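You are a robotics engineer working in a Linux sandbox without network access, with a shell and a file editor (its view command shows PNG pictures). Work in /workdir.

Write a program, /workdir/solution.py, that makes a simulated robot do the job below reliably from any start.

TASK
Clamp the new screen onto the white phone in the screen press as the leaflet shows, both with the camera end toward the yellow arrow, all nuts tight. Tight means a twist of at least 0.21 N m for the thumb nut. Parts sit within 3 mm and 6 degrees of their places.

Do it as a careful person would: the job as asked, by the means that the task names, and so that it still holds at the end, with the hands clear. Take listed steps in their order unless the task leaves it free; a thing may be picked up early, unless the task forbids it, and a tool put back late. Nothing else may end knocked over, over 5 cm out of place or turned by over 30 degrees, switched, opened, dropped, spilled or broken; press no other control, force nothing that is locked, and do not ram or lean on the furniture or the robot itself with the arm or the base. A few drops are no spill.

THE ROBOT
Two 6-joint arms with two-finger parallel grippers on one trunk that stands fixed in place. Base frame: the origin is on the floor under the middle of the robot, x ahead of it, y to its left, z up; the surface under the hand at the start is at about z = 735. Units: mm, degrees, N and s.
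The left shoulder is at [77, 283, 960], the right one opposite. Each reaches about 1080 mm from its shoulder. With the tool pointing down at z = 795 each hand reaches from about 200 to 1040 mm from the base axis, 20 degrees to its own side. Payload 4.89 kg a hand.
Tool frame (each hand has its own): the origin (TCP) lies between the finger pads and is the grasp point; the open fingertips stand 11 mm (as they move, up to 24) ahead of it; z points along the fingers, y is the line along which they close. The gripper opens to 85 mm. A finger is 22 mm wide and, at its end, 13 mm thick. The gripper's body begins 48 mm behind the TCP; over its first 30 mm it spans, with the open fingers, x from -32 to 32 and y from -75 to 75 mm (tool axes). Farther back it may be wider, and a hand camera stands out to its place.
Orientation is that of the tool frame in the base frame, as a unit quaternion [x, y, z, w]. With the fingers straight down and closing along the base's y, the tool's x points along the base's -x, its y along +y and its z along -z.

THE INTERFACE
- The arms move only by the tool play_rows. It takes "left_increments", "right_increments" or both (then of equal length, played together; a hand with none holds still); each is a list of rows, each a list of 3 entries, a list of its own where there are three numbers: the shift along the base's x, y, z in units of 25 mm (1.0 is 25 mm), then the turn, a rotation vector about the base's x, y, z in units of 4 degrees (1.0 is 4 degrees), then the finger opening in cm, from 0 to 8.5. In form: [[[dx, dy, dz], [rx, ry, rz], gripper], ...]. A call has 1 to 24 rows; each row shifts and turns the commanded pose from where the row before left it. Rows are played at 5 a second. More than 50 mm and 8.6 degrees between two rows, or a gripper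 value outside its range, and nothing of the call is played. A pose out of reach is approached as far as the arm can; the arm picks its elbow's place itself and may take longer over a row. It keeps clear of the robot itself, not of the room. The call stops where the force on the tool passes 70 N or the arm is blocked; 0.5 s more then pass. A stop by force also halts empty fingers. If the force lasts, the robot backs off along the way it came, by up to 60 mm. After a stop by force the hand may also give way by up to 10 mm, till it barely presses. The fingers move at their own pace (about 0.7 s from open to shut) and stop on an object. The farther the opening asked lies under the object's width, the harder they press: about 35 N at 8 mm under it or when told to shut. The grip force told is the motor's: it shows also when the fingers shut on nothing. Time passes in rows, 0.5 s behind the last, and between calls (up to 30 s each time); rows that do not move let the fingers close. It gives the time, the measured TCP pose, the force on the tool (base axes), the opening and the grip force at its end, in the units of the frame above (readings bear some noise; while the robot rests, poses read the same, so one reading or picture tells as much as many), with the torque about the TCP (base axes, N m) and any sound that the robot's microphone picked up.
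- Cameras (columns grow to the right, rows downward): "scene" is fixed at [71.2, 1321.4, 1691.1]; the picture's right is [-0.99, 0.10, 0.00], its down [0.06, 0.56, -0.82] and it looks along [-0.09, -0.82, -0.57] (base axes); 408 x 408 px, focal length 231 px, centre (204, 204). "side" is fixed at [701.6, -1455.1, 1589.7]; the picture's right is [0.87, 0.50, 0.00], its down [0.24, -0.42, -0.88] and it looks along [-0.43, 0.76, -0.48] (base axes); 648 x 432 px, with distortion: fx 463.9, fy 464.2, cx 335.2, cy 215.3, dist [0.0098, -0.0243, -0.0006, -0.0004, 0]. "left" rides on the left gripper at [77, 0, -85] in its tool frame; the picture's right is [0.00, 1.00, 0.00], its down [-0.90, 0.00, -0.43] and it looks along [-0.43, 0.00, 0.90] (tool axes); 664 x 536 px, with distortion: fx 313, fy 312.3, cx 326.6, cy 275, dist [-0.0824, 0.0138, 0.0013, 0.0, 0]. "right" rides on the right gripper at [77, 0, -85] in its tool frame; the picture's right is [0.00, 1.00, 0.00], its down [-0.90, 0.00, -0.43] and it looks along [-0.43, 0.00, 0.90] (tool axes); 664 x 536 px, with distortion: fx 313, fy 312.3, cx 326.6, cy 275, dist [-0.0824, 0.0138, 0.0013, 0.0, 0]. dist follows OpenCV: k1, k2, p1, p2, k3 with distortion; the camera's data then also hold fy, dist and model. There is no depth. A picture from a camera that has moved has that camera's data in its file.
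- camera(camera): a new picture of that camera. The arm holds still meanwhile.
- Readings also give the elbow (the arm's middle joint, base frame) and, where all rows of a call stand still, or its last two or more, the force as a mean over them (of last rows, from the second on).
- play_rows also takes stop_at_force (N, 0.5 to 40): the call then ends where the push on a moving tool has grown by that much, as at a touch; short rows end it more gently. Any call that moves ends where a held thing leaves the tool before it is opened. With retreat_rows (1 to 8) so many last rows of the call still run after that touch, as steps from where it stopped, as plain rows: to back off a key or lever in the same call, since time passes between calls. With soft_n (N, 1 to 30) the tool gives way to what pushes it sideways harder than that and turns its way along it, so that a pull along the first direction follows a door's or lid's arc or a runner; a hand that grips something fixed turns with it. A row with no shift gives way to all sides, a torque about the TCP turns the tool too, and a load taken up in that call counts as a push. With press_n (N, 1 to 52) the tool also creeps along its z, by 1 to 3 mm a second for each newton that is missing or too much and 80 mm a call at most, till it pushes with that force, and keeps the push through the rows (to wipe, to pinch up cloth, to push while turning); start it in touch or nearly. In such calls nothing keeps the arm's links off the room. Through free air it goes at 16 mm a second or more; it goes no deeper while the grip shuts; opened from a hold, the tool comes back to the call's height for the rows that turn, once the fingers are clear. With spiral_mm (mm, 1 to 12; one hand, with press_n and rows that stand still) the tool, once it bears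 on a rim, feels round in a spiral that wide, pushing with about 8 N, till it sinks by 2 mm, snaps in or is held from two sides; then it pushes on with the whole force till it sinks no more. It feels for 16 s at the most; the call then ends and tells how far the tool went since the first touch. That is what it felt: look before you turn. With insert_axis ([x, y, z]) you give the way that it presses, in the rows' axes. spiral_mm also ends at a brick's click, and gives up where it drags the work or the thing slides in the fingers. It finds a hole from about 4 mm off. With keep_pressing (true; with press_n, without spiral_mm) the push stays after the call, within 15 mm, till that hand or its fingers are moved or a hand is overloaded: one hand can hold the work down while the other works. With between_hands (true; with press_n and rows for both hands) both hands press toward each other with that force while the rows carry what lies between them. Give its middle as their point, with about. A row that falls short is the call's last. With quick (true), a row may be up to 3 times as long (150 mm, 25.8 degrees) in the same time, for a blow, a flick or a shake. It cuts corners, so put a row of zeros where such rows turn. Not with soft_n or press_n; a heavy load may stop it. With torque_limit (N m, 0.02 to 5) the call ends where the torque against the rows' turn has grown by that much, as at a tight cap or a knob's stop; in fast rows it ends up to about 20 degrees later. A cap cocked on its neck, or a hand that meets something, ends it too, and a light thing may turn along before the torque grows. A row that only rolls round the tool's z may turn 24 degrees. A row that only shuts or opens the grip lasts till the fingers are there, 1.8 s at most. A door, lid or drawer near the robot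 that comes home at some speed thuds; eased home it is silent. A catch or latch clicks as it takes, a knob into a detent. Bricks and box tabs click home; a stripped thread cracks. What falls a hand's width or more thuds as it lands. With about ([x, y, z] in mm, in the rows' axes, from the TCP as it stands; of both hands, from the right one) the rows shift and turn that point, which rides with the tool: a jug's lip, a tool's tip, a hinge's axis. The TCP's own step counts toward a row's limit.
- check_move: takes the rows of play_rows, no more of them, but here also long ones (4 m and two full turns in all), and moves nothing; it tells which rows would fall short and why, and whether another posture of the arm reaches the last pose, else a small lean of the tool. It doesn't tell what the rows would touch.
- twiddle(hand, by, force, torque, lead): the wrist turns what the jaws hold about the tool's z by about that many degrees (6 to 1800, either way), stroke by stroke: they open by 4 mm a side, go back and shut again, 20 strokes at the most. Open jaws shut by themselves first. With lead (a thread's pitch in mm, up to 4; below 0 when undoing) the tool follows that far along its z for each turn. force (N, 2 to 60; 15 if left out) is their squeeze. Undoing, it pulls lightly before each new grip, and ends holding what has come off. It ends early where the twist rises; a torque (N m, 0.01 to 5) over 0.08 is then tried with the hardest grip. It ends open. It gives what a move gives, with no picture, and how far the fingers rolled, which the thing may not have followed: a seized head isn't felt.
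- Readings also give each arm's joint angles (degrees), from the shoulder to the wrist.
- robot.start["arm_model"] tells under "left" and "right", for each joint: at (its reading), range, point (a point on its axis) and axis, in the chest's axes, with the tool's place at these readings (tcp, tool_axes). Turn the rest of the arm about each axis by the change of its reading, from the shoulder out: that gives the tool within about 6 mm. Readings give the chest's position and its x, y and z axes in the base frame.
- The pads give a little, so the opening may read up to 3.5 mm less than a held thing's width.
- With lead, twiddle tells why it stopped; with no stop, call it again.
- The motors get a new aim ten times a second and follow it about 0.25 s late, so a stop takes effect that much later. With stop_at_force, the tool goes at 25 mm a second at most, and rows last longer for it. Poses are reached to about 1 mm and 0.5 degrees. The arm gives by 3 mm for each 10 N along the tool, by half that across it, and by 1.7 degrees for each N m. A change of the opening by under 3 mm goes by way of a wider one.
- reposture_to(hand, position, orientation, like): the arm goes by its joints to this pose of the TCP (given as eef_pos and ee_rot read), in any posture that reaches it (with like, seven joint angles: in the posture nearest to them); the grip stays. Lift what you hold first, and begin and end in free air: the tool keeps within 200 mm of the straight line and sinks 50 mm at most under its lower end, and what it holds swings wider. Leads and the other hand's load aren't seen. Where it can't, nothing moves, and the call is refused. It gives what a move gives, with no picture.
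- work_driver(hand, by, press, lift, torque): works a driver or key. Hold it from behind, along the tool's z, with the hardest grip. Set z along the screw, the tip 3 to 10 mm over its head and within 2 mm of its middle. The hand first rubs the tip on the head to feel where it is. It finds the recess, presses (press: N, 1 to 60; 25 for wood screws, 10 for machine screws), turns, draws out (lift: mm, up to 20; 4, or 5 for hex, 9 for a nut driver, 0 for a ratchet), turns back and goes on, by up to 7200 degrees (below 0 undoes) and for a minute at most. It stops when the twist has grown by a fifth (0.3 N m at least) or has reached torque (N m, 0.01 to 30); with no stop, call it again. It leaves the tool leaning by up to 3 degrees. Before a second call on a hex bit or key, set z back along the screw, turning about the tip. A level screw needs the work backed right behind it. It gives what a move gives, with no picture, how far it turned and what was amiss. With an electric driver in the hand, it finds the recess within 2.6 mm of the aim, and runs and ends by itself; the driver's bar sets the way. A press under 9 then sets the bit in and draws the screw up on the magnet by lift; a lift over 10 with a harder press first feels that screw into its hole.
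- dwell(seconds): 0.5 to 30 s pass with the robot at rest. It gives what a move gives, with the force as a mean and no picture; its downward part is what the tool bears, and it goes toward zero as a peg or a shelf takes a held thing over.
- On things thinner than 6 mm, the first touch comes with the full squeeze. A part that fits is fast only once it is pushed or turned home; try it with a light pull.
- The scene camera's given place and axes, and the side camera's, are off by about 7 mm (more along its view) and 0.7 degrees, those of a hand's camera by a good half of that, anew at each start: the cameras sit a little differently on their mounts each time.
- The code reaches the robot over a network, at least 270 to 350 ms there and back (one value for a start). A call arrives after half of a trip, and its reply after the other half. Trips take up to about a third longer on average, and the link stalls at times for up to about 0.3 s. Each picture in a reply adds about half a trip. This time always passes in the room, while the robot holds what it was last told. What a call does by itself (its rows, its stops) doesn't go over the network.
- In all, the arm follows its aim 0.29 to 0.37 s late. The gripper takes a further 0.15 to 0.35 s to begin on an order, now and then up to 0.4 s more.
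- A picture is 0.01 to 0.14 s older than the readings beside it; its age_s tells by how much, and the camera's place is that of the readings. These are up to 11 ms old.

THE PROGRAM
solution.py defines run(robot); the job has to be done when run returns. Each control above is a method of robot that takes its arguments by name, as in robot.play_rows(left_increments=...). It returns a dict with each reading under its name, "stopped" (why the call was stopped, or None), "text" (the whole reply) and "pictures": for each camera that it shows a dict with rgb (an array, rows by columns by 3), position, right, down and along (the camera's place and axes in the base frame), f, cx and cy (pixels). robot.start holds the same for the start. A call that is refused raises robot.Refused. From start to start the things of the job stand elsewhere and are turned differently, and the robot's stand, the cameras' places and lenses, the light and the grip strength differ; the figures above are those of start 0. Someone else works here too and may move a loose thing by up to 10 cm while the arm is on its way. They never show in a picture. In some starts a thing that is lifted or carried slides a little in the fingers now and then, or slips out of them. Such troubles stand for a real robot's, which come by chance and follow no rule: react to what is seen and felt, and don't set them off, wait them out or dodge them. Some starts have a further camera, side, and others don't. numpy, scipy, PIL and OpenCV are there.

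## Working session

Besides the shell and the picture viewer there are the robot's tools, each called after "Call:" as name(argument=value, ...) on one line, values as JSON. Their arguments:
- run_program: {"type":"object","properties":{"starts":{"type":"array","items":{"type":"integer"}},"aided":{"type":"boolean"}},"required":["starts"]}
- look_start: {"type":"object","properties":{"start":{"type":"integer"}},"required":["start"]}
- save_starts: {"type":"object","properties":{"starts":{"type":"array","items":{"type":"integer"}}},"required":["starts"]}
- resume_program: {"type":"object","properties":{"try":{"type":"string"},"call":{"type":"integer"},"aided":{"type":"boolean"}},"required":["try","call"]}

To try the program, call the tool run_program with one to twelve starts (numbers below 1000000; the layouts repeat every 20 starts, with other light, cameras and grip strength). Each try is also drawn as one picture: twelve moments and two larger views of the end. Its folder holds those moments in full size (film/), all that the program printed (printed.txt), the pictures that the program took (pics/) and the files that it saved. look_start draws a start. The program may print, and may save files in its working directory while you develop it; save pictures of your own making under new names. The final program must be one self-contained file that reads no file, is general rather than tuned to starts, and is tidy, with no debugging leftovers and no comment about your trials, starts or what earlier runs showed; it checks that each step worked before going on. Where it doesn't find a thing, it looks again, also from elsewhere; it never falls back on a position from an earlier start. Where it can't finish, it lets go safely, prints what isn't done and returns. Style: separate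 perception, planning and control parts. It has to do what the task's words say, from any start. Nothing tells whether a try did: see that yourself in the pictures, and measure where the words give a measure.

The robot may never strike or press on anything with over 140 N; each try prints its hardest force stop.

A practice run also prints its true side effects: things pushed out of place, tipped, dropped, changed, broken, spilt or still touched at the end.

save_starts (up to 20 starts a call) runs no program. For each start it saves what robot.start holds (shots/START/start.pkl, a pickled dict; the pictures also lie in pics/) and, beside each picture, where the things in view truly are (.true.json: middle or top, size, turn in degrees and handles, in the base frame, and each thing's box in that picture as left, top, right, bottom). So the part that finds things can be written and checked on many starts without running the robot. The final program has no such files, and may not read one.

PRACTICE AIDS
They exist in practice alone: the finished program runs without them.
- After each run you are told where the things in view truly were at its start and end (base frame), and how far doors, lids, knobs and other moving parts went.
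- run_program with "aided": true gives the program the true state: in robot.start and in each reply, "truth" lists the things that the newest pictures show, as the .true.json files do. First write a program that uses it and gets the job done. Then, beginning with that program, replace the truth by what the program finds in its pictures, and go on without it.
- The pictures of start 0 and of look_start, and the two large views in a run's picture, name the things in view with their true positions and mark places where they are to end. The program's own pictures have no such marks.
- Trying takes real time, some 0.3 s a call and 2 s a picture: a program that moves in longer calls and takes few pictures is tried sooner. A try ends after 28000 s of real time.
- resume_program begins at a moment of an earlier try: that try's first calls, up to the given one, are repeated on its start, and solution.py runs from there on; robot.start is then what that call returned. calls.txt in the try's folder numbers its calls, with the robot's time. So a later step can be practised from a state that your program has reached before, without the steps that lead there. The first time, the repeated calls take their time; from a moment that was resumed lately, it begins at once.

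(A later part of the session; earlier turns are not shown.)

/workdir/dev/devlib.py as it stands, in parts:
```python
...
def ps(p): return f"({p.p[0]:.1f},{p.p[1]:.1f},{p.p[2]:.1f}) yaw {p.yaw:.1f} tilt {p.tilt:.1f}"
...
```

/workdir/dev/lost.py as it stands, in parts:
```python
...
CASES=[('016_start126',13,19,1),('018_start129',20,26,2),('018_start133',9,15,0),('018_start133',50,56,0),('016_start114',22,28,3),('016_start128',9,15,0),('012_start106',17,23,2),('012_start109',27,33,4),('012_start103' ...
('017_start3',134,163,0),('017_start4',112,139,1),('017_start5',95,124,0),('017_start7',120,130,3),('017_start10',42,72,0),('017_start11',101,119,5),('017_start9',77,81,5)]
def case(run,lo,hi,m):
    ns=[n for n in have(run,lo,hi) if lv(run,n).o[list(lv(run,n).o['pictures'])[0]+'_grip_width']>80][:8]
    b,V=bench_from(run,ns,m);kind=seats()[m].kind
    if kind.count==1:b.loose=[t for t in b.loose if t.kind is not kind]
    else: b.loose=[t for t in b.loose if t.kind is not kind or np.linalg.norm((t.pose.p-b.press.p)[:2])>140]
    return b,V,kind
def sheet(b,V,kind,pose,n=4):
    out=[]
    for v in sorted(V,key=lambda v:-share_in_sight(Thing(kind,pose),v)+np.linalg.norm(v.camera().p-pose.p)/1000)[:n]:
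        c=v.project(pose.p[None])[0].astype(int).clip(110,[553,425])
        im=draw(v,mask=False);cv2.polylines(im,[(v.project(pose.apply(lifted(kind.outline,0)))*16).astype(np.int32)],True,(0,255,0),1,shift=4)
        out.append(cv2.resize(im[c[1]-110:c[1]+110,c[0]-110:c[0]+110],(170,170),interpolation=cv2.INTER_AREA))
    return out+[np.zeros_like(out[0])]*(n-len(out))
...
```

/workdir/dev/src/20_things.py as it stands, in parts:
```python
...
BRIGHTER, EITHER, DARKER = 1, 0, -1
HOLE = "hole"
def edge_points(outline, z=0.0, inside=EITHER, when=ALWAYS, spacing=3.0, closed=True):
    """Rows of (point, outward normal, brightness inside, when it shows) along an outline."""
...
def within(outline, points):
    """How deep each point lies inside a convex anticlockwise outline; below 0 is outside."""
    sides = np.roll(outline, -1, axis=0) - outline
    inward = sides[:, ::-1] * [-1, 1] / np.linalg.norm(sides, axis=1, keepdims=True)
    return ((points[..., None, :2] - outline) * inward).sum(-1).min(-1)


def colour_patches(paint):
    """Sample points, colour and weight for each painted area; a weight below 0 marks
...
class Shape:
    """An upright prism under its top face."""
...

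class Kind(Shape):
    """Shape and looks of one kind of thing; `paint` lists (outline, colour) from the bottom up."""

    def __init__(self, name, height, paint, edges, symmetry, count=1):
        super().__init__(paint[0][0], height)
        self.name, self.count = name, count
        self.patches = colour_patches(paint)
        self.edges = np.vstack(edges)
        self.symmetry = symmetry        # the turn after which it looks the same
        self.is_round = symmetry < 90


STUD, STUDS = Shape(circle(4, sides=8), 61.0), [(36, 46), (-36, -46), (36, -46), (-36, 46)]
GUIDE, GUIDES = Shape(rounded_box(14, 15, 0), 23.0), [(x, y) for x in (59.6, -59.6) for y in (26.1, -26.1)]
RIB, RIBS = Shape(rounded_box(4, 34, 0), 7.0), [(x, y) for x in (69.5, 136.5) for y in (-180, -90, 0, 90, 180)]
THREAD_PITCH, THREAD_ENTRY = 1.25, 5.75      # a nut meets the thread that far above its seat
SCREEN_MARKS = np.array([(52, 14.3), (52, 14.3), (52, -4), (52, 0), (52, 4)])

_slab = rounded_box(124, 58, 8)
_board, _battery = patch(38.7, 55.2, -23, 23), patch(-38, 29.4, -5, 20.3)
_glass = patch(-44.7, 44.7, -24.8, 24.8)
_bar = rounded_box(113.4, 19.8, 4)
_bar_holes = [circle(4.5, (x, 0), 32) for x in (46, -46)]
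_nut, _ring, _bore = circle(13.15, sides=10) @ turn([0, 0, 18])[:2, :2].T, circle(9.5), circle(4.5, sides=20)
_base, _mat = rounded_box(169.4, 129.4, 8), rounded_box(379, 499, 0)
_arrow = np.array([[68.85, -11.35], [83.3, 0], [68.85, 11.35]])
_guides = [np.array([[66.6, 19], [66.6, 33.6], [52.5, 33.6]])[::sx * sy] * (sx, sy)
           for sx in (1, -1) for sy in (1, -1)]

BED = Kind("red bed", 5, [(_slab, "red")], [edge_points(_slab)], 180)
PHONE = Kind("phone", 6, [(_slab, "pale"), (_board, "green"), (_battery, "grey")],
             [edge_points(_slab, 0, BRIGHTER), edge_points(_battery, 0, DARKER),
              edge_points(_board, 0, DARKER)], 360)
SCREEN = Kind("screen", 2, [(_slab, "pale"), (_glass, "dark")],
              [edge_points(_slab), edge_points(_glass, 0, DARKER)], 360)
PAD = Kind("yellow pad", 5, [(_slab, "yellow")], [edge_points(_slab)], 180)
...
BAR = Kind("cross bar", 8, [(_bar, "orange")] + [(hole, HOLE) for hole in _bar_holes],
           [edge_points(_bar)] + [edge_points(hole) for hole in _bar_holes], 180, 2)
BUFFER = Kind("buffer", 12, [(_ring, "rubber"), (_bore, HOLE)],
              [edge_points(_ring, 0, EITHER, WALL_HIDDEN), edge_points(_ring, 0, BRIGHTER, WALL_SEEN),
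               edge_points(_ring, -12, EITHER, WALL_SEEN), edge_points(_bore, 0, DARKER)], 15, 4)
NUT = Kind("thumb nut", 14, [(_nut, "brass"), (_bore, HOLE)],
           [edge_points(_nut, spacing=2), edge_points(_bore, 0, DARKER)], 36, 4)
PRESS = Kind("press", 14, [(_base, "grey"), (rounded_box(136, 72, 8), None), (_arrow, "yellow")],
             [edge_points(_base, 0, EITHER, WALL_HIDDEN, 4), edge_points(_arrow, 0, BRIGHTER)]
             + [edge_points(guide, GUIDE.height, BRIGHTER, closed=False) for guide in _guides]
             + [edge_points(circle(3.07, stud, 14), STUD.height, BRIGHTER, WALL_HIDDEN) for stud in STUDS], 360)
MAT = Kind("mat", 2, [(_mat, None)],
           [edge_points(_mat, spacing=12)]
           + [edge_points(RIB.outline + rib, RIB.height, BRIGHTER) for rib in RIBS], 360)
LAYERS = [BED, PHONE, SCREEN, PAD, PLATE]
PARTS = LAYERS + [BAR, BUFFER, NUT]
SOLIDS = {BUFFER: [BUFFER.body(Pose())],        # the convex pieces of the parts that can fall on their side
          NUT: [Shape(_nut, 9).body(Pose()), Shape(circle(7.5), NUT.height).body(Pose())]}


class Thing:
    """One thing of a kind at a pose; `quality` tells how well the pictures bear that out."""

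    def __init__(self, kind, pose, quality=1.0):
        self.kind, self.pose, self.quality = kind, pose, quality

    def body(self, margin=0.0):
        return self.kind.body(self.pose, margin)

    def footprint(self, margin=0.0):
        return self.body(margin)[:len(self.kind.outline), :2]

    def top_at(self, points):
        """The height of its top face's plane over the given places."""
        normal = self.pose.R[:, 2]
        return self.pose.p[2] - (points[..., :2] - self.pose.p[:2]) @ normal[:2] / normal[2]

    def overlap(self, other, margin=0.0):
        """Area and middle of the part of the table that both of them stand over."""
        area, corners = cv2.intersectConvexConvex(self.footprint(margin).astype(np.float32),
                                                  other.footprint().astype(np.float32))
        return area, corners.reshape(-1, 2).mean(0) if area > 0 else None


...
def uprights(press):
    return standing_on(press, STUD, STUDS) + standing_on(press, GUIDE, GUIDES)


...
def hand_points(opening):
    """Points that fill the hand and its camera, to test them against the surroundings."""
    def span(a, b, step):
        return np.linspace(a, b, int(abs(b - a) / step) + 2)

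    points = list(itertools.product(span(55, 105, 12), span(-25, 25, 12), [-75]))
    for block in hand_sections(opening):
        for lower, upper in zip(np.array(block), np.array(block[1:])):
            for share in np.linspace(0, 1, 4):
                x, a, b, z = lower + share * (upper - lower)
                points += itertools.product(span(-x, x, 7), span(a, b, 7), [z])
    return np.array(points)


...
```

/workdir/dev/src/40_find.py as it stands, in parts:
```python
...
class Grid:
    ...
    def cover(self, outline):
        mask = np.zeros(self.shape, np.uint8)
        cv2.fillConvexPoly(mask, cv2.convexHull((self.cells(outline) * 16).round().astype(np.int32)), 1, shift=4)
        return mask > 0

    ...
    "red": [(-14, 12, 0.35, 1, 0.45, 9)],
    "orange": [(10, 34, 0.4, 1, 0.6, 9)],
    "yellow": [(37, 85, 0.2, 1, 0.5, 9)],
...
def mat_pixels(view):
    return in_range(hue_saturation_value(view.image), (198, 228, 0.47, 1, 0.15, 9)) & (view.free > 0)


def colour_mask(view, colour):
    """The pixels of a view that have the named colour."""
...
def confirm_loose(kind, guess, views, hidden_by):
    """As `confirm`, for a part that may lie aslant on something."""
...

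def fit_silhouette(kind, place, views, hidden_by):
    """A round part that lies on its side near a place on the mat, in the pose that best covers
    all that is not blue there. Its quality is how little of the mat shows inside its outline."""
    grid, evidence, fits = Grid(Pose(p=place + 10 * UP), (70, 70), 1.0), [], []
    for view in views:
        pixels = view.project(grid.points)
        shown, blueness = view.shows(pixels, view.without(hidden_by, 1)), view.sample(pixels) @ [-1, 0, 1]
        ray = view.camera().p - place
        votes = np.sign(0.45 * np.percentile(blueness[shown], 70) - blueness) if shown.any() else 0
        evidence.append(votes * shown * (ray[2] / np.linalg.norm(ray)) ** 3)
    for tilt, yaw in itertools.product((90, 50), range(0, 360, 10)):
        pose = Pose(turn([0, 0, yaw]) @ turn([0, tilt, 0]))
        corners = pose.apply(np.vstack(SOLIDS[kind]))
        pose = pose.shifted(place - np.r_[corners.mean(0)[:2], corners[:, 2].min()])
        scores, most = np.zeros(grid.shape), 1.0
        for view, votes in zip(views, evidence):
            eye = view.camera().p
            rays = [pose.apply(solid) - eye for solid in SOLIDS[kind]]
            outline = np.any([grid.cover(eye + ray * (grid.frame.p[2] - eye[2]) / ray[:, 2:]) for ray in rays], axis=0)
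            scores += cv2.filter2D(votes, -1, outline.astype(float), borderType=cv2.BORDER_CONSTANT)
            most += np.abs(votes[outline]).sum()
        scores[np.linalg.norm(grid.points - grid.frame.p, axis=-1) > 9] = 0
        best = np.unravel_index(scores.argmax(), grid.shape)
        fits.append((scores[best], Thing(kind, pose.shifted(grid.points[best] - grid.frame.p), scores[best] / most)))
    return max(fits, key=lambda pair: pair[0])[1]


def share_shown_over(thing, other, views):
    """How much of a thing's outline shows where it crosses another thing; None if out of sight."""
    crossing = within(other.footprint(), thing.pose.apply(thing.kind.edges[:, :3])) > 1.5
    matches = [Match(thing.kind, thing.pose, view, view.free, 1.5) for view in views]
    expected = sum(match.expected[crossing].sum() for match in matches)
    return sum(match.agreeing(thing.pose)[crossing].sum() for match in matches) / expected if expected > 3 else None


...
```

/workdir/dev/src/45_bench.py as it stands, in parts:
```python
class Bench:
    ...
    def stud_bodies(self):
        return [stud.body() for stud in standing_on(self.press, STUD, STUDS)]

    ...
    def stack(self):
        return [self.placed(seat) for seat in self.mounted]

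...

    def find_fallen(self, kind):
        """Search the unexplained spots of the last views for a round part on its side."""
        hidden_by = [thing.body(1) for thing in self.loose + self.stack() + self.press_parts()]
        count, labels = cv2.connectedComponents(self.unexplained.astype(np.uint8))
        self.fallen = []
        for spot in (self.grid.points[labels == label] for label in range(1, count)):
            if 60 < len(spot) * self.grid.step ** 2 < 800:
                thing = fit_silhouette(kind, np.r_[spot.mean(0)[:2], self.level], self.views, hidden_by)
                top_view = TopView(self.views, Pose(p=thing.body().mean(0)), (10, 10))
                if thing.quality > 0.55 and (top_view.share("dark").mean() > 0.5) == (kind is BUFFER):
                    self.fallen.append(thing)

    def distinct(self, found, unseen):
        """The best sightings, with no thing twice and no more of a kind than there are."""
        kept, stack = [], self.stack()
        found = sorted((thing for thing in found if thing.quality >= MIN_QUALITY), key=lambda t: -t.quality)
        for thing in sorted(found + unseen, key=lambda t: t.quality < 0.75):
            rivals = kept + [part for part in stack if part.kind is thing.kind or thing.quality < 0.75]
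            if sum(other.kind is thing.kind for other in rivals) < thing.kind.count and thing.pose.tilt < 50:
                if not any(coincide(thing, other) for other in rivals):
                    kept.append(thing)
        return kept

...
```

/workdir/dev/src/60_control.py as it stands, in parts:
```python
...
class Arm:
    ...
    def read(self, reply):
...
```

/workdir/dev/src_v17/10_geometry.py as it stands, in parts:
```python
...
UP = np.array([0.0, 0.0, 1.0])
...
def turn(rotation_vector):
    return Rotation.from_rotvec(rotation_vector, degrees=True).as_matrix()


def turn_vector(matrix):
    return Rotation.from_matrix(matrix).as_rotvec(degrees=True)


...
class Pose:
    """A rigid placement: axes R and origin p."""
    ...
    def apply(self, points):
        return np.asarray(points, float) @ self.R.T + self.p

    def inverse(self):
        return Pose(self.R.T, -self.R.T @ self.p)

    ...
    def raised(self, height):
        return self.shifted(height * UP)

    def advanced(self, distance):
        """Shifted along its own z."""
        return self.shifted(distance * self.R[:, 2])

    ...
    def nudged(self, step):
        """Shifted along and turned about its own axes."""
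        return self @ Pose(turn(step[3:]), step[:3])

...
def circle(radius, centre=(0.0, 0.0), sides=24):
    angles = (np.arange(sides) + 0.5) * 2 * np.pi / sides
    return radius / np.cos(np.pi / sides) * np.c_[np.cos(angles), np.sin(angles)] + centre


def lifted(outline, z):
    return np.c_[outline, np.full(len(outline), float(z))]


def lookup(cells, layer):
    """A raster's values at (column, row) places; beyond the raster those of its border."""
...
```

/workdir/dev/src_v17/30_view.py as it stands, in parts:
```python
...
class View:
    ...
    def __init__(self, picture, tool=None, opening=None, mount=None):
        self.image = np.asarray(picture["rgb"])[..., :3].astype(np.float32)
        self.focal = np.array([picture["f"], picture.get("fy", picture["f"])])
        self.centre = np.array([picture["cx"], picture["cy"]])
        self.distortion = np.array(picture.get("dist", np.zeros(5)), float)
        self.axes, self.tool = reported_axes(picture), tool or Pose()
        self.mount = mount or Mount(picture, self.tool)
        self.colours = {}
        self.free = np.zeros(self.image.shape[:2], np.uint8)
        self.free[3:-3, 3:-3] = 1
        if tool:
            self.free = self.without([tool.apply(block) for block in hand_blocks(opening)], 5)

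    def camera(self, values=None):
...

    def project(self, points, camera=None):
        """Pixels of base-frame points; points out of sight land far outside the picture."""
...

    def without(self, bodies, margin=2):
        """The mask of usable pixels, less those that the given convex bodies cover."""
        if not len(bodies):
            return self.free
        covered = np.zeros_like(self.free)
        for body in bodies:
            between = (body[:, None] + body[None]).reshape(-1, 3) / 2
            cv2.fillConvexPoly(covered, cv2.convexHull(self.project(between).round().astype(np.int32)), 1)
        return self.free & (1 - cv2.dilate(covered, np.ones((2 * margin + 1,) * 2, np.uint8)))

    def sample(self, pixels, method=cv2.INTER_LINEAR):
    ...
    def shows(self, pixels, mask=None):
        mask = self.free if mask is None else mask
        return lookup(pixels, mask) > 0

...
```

View /tmp/a.png

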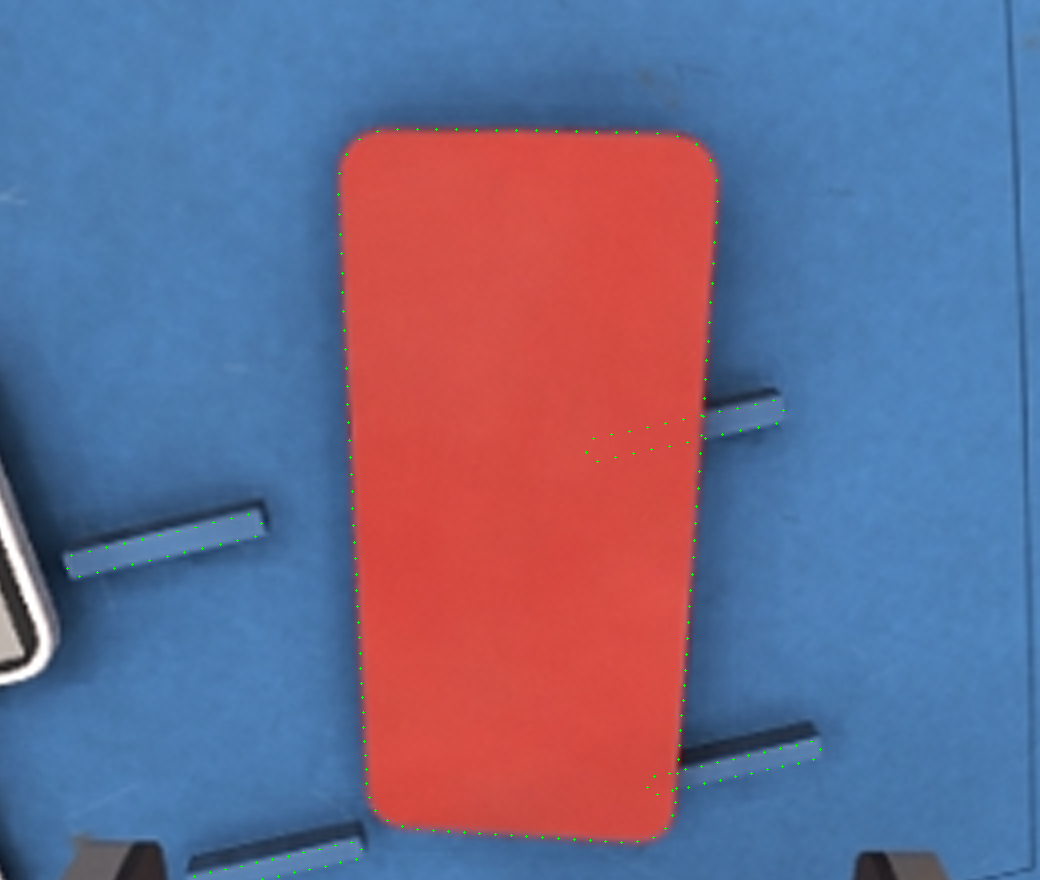

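```bash
cd /workdir/dev; cat > ed.py <<'E'
def sub(f,a,b):
    f='/workdir/dev/src/'+f;s=open(f).read();assert s.count(a)==1,(f,a,s.count(a));open(f,'w').write(s.replace(a,b))
def cut(f,a,z,b=''):
    f='/workdir/dev/src/'+f;s=open(f).read();assert s.count(a)==1,(f,a,s.count(a));i=s.index(a);j=s.index(z,i+1) if z else len(s);open(f,'w').write(s[:i]+b+s[j:])
E
python - <<'E'
from ed import *
# ---- things
sub('20_things.py','''class Kind(Shape):
    """Shape and looks of one kind of thing; `paint` lists (outline, colour) from the bottom up."""

    def __init__(self, name, height, paint, edges, symmetry, count=1):
        super().__init__(paint[0][0], height)
        self.name, self.count = name, count
        self.patches = colour_patches(paint)
        self.edges = np.vstack(edges)
        self.symmetry = symmetry        # the turn after which it looks the same
        self.is_round = symmetry < 90
''','''class Kind(Shape):
    """Shape and looks of one kind of thing. `paint` lists (outline, colour) of its face, each over the ones
    before; `back` does so for the other side, unless either side may be up. `steps` are the prisms that it
    is made of, from the face on."""

    def __init__(self, name, height, paint, edges, symmetry, count=1, back=None, steps=None):
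        super().__init__(paint[0][0], height)
        self.name, self.count = name, count
        self.paint, self.back, self.steps = paint, back, steps or [self]
        self.patches = colour_patches(paint)
        self.edges = np.vstack(edges)
        self.symmetry = symmetry        # the turn after which it looks the same
        self.is_round = symmetry < 90

    @functools.cached_property
    def skin(self):
        """Places, normals and colours of points spread evenly over the surface, in random order."""
        random, rows, colours, top = np.random.default_rng(0), [], [], 0.0
        cell = (self.length * self.width + (self.length + self.width) * self.height) / 400
        for step in self.steps:
            grid = np.array(list(itertools.product(*[np.arange(-h, h, cell ** 0.5) for h in step.outline.max(0)])))
            grid += random.uniform(0, cell ** 0.5, grid.shape)
            for z, side, paint in (top, 1, self.paint), (top - step.height, -1, self.back or self.paint):
                covered = [other.outline for other in self.steps if other.length < step.length and side < 0]
                for point in grid[within(step.outline, grid) > 0]:
                    if not any(within(outline, point) > 0 for outline in covered) and (side < 0 or not top):
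                        rows.append([*point, z, 0, 0, side])
                        colours += [[c for area, c in [(step.outline, self.paint[0][1])] + paint
                                     if within(area, point) > 0][-1]]
            wall = edge_points(step.outline, spacing=cell / step.height)[:, :6]
            wall[:, 2] = top - random.uniform(0, step.height, len(wall))
            rows, colours, top = rows + wall.tolist(), colours + [self.paint[0][1]] * len(wall), top - step.height
        order = random.permutation(len(rows))
        return np.array(rows)[order, :3], np.array(rows)[order, 3:], np.array(colours)[order]
''')
sub('20_things.py','''              edge_points(_board, 0, DARKER)], 360)''','''              edge_points(_board, 0, DARKER)], 360, back=[(_slab, "pale")])''')
sub('20_things.py','''edge_points(_glass, 0, DARKER)], 360)''','''edge_points(_glass, 0, DARKER)], 360, back=[(_slab, "pale")])''')
sub('20_things.py','''for hole in _bar_holes], 180, 2)''','''for hole in _bar_holes], 180, 2, back=[(_bar, "orange")])''')
sub('20_things.py','''edge_points(_bore, 0, DARKER)], 36, 4)''','''edge_points(_bore, 0, DARKER)], 36, 4,
           back=[(_bore, HOLE)], steps=[Shape(_nut, 9), Shape(circle(7.5), 5)])''')
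cut('20_things.py','SOLIDS = {','\n\nclass Thing')
sub('20_things.py','''    def footprint(self, margin=0.0):
        return self.body(margin)[:len(self.kind.outline), :2]

    def top_at(self, points):
        """The height of its top face's plane over the given places."""
        normal = self.pose.R[:, 2]
        return self.pose.p[2] - (points[..., :2] - self.pose.p[:2]) @ normal[:2] / normal[2]
''','''    def turned_over(self):
        """The thing in the same space, with its face where its back was."""
        return Thing(self.kind, self.pose.nudged([0, 0, -self.kind.height, 180, 0, 0]), self.quality)

    @property
    def is_face_down(self):
        return self.pose.R[2, 2] < 0

    @property
    def is_overturned(self):
        return self.is_face_down or self.pose.tilt > STEEP

    @property
    def upper_side(self):
        return (self.turned_over() if self.is_face_down else self).pose

    def footprint(self, margin=0.0):
        return self.kind.body(self.upper_side, margin)[:len(self.kind.outline), :2]

    def top_at(self, points):
        """The height of its upper side's plane over the given places."""
        side = self.upper_side
        return side.p[2] - (points[..., :2] - side.p[:2]) @ side.R[:2, 2] / max(side.R[2, 2], 0.01)
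''')
sub('20_things.py','PARTS = LAYERS + [BAR, BUFFER, NUT]\n','PARTS = LAYERS + [BAR, BUFFER, NUT]\nSTEEP = 45.0        # tilted farther, a part stands on edge rather than lies\n')
sub('20_things.py','''                points += itertools.product(span(-x, x, 7), span(a, b, 7), [z])''','''                step = 7 if z < 10 else 3
                points += itertools.product(span(-x, x, step), span(a, b, step), [z])''')
# ---- view
sub('30_view.py','''    def without(self, bodies, margin=2):
        """The mask of usable pixels, less those that the given convex bodies cover."""
        if not len(bodies):
            return self.free
        covered = np.zeros_like(self.free)
        for body in bodies:
            between = (body[:, None] + body[None]).reshape(-1, 3) / 2
            cv2.fillConvexPoly(covered, cv2.convexHull(self.project(between).round().astype(np.int32)), 1)
        return self.free & (1 - cv2.dilate(covered, np.ones((2 * margin + 1,) * 2, np.uint8)))
''','''    def covered_by(self, bodies, margin=0):
        """The mask of the pixels that the given convex bodies cover."""
        covered = np.zeros(self.free.shape, np.uint8)
        for body in bodies:
            between = (body[:, None] + body[None]).reshape(-1, 3) / 2
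            cv2.fillConvexPoly(covered, cv2.convexHull(self.project(between).round().astype(np.int32)), 1)
        return cv2.dilate(covered, np.ones((2 * margin + 1,) * 2, np.uint8)) > 0

    def without(self, bodies, margin=2):
        """The mask of usable pixels, less those that the given convex bodies cover."""
        return self.free & ~self.covered_by(bodies, margin) if len(bodies) else self.free
''')
sub('30_view.py','''        self.free = np.zeros(self.image.shape[:2], np.uint8)
        self.free[3:-3, 3:-3] = 1''','''        self.free = np.zeros(self.image.shape[:2], bool)
        self.free[3:-3, 3:-3] = True''')
sub('30_view.py','''        mask = self.free if mask is None else mask
        return lookup(pixels, mask) > 0''','''        return lookup(pixels, self.free if mask is None else mask)''')
# ---- find
sub('40_find.py','& (view.free > 0)','& view.free')
sub('40_find.py','''    "orange": [(10, 34, 0.4, 1, 0.6, 9)],''','''    "orange": [(10, 34, 0.4, 1, 0.6, 9), (25, 50, 0.2, 0.44, 0.82, 9)],       # plain, and with a gleam on it''')
cut('40_find.py','def fit_silhouette','def share_shown_over','''class Silhouette:
    """Finds a part that may lie in any way, as the pose in which it best covers what is strange in the views.
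    `backdrops` has two masks for each view: the pixels that look as they would without it, and those that do not."""

    STAGES = [(400, 9, 64), (150, 6, 96), (60, 4, 128), (20, 2.5, 256), (8, 1.5, 512), (3, 0.8, 1024)]

    def __init__(self, kind, views, backdrops, floor):
        self.kind, self.views, self.floor = kind, views, floor
        self.random = np.random.default_rng(0)
        points, self.normals, colours = kind.skin
        self.points = points + kind.height / 2 * UP
        names, self.colours = np.unique(colours, return_inverse=True)
        self.evidence = [np.array([self.weigh(colour_mask(view, "dark" if name == HOLE else name), *backdrop)
                                   for name in names]) for view, backdrop in zip(views, backdrops)]

    @staticmethod
    def weigh(has_colour, usual, strange):
        """From -1 to 1, how far each pixel speaks for a spot of one colour being seen there."""
        votes = strange * (0.5 + 0.5 * has_colour) - (usual & ~has_colour)
        return cv2.GaussianBlur(votes.astype(np.float32), (0, 0), 1.0)

    def scores(self, axes, middles, count):
        """For many poses at once: the evidence within the outline, and the size of the outline in the views."""
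        points = self.points[:count] @ axes.transpose(0, 2, 1) + middles[:, None]
        score, size = -0.02 * np.maximum(0, self.floor - points[..., 2].min(1)), 0.0
        for view, evidence in zip(self.views, self.evidence):
            rays = view.camera().p - middles
            rays = np.einsum("nij,ni->nj", axes, rays / np.linalg.norm(rays, axis=1, keepdims=True))
            facing, pixels = np.maximum(0, rays @ self.normals[:count].T), view.project(points)
            columns, rows = np.moveaxis(np.clip(np.rint(pixels), 0, np.array(view.free.shape[::-1]) - 1), -1, 0)
            score += (facing * evidence[self.colours[:count], rows.astype(int), columns.astype(int)]).mean(1)
            size += (facing * view.shows(pixels)).mean(1)
        return score, size

    def starts(self, mat):
        """Random poses near the places over the mat that look strange from all sides."""
        corner = np.array([MAT.length / 2 + 30, MAT.width / 2 + 30, 45])
        places = mat.raised(45).apply(self.random.uniform(-corner, corner, (200000, 3)))
        votes = sum(lookup(view.project(places), evidence.max(0)) for view, evidence in zip(self.views, self.evidence))
        middles = self.random.choice(places[np.argsort(-votes)[:int(4 * self.kind.length)]], 12000)
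        middles += self.random.normal(0, np.array([0.12, 0.12, 0.05]) * self.kind.length, middles.shape)
        return Rotation.from_quat(self.random.normal(size=(len(middles), 4))).as_matrix(), middles

    def search(self, mat):
        """The best fitting thing and its score; its quality is the share of its outline that is borne out."""
        axes, middles = self.starts(mat)
        score, _ = self.scores(axes, middles, 64)
        for keep, spread, count in 2 * np.repeat(self.STAGES, 2, axis=0) / 2:
            keep, count = int(keep), int(count)
            best, tries = np.argsort(-score)[:keep], 120000 // (keep * count) + 2
            steps = self.random.normal(0, spread, (tries, keep, 6)) * (np.arange(tries) > 0)[:, None, None]
            steps = steps.reshape(-1, 6)
            axes = turn(steps[:, :3] * 60 / np.sqrt(self.kind.length * self.kind.width) * 2) @ np.tile(axes[best], (tries, 1, 1))
            middles = np.tile(middles[best], (tries, 1)) + 0.6 * steps[:, 3:]
            score, size = self.scores(axes, middles, count)
            chosen = score.reshape(tries, keep).argmax(0) * keep + np.arange(keep)
            axes, middles, score, size = axes[chosen], middles[chosen], score[chosen], size[chosen]
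        best = score.argmax()
        pose = Pose(axes[best], middles[best]).advanced(self.kind.height / 2)
        return Thing(self.kind, pose, score[best] / max(size[best], 0.3)), score[best]


''')
cut('45_bench.py','    def find_fallen','    def distinct','''    def backdrop(self, view):
        """The pixels of a view that look as the known things would make them look, and those that do not."""
        layers = [thing for thing in self.stack() if thing.kind in LAYERS]
        on_mat, on_stack = view.covered_by([MAT.body(self.mat, -3)]), view.covered_by([t.body(1) for t in layers], 1)
        on_press = view.covered_by([PRESS.body(self.press, 1)])
        usual = (colour_mask(view, "blue") | colour_mask(view, "wood") & ~on_mat
                 | on_press & colour_mask(view, "dark") & ~colour_mask(view, "pale"))
        predictable = on_mat & ~on_stack
        for outline, colour in layers[-1].kind.paint if layers else []:
            painted = view.covered_by([layers[-1].pose.apply(lifted(outline, 0))])
            usual, predictable = np.where(painted, colour_mask(view, colour), usual), predictable | painted
        others = [thing.body(1) for thing in uprights(self.press) + self.loose + self.stack()[len(layers):]]
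        shown = view.without(others + [self.press.apply(lifted(PRESS.paint[-1][0], 0))], 1)
        return shown & usual, shown & predictable & ~usual

''')
E
cat > lost2.py <<'E'
from lost import *
if __name__=='__main__':
    ims=[]
    for c in CASES:
        if c[0] in('017_start3','017_start4','017_start10'):continue
        b,V,kind=case(*c)
        t0=time.time();t,s=Silhouette(kind,V,[b.backdrop(v) for v in V],b.level).search(b.mat);pose=t.pose;q=b.press.inverse()@pose
        e=''
        if pose.tilt<45:
            g=t.upper_side;r=confirm_loose(kind,g,V,b.stud_bodies());e=f'edge q{r.quality:.2f} t{r.pose.tilt:.1f} d{(g.inverse()@r.pose).p} {turn_vector((g.inverse()@r.pose).R)}'
        print(c[0],len(V),kind.name,ps(q),'up' if q.R[2,2]>0 else 'DOWN',f's{s:.2f} q{t.quality:.2f}',round(time.time()-t0,1),e,flush=True)
        ims+=sheet(b,V,kind,pose)
    cv2.imwrite('/tmp/a.png',grid(ims,8))
E
python -c "
from devlib import *
for k in PARTS: print(k.name,len(k.skin[0]),dict(zip(*np.unique(k.skin[2],return_counts=True))),k.skin[1].sum(0))" | sed 's/np.str_//g;s/np.int64//g'; python lost2.py
```

```text
red bed 786 {('red'): (786)} [ 0. -0.  0.]
phone 788 {('green'): (33), ('grey'): (84), ('pale'): (671)} [-0. -0.  0.]
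screen 798 {('dark'): (233), ('pale'): (565)} [ 0. -0.  0.]
yellow pad 786 {('yellow'): (786)} [ 0. -0.  0.]
pressure plate 778 {('pale'): (778)} [ 0. -0.  0.]
cross bar 772 {('hole'): (14), ('orange'): (758)} [0. 0. 0.]
buffer 612 {('hole'): (64), ('rubber'): (548)} [-0.  0.  0.]
thumb nut 551 {('brass'): (515), ('hole'): (36)} [-0.  0.  1.]
016_start126 7 phone (83.7,-8.6,19.0) yaw -4.1 tilt 31.7 up s1.36 q0.64 4.6 edge q0.89 t32.5 d[-0.63 -0.23  0.46] [-0.41  0.83  0.37]
018_start129 7 screen (1.7,-5.4,17.9) yaw -179.7 tilt 11.7 up s1.02 q0.42 4.4 edge q0.96 t12.4 d[1.56 0.19 1.07] [  3.25  -1.3  179.2 ]
018_start133 7 red bed (91.4,154.3,-4.5) yaw -157.3 tilt 4.0 up s1.92 q0.95 4.2 edge q0.99 t4.3 d[0.12 0.37 0.25] [ 2.25  1.14 -0.98]
018_start133 7 red bed (4.9,-80.4,3.7) yaw -1.7 tilt 2.8 up s1.98 q0.85 4.0 edge q0.95 t0.1 d[-0.74  0.79  1.1 ] [ 1.02 -2.64  0.57]
016_start114 7 yellow pad (0.8,9.2,22.5) yaw -178.6 tilt 15.1 up s1.82 q0.77 4.3 edge q0.98 t11.8 d[ 0.04 -0.47  0.94] [ 3.33  1.13 -0.89]
016_start128 7 red bed (-81.3,-73.2,-0.8) yaw 171.6 tilt 0.8 DOWN s1.74 q0.73 4.0 edge q0.98 t1.4 d[0.06 0.18 0.26] [-1.83 -0.88  0.04]
012_start106 7 screen (-14.8,117.8,-7.3) yaw 8.7 tilt 8.3 up s2.40 q0.93 4.2 edge q1.00 t10.4 d[ 0.16 -0.43  0.11] [ 2.08 -0.07 -0.2 ]
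012_start109 7 pressure plate (129.0,-138.0,0.7) yaw -178.4 tilt 1.0 up s1.68 q0.92 4.0 edge q1.00 t7.3 d[ 1.13 -1.36 -1.77] [7.56 0.92 0.59]
012_start103 7 cross bar (-10.9,132.6,-4.7) yaw 167.6 tilt 1.4 up s1.61 q0.83 4.1 edge q0.91 t3.1 d[ 0.75 -0.23 -1.98] [-4.49 -0.01 -0.17]
017_start5 3 red bed (29.5,25.1,39.7) yaw -164.8 tilt 57.7 up s0.37 q0.75 1.7 
017_start7 6 yellow pad (45.7,62.3,24.7) yaw -39.1 tilt 66.9 up s0.61 q0.76 3.2 
017_start11 5 cross bar (63.7,67.5,17.0) yaw 77.0 tilt 88.5 DOWN s0.43 q0.54 2.4 
017_start9 3 cross bar (20.3,44.6,13.9) yaw -72.1 tilt 29.9 DOWN s0.49 q0.60 1.7 edge q0.92 t33.2 d[ 0.24 -0.84  2.33] [-5.08 -2.29 -0.38]
```

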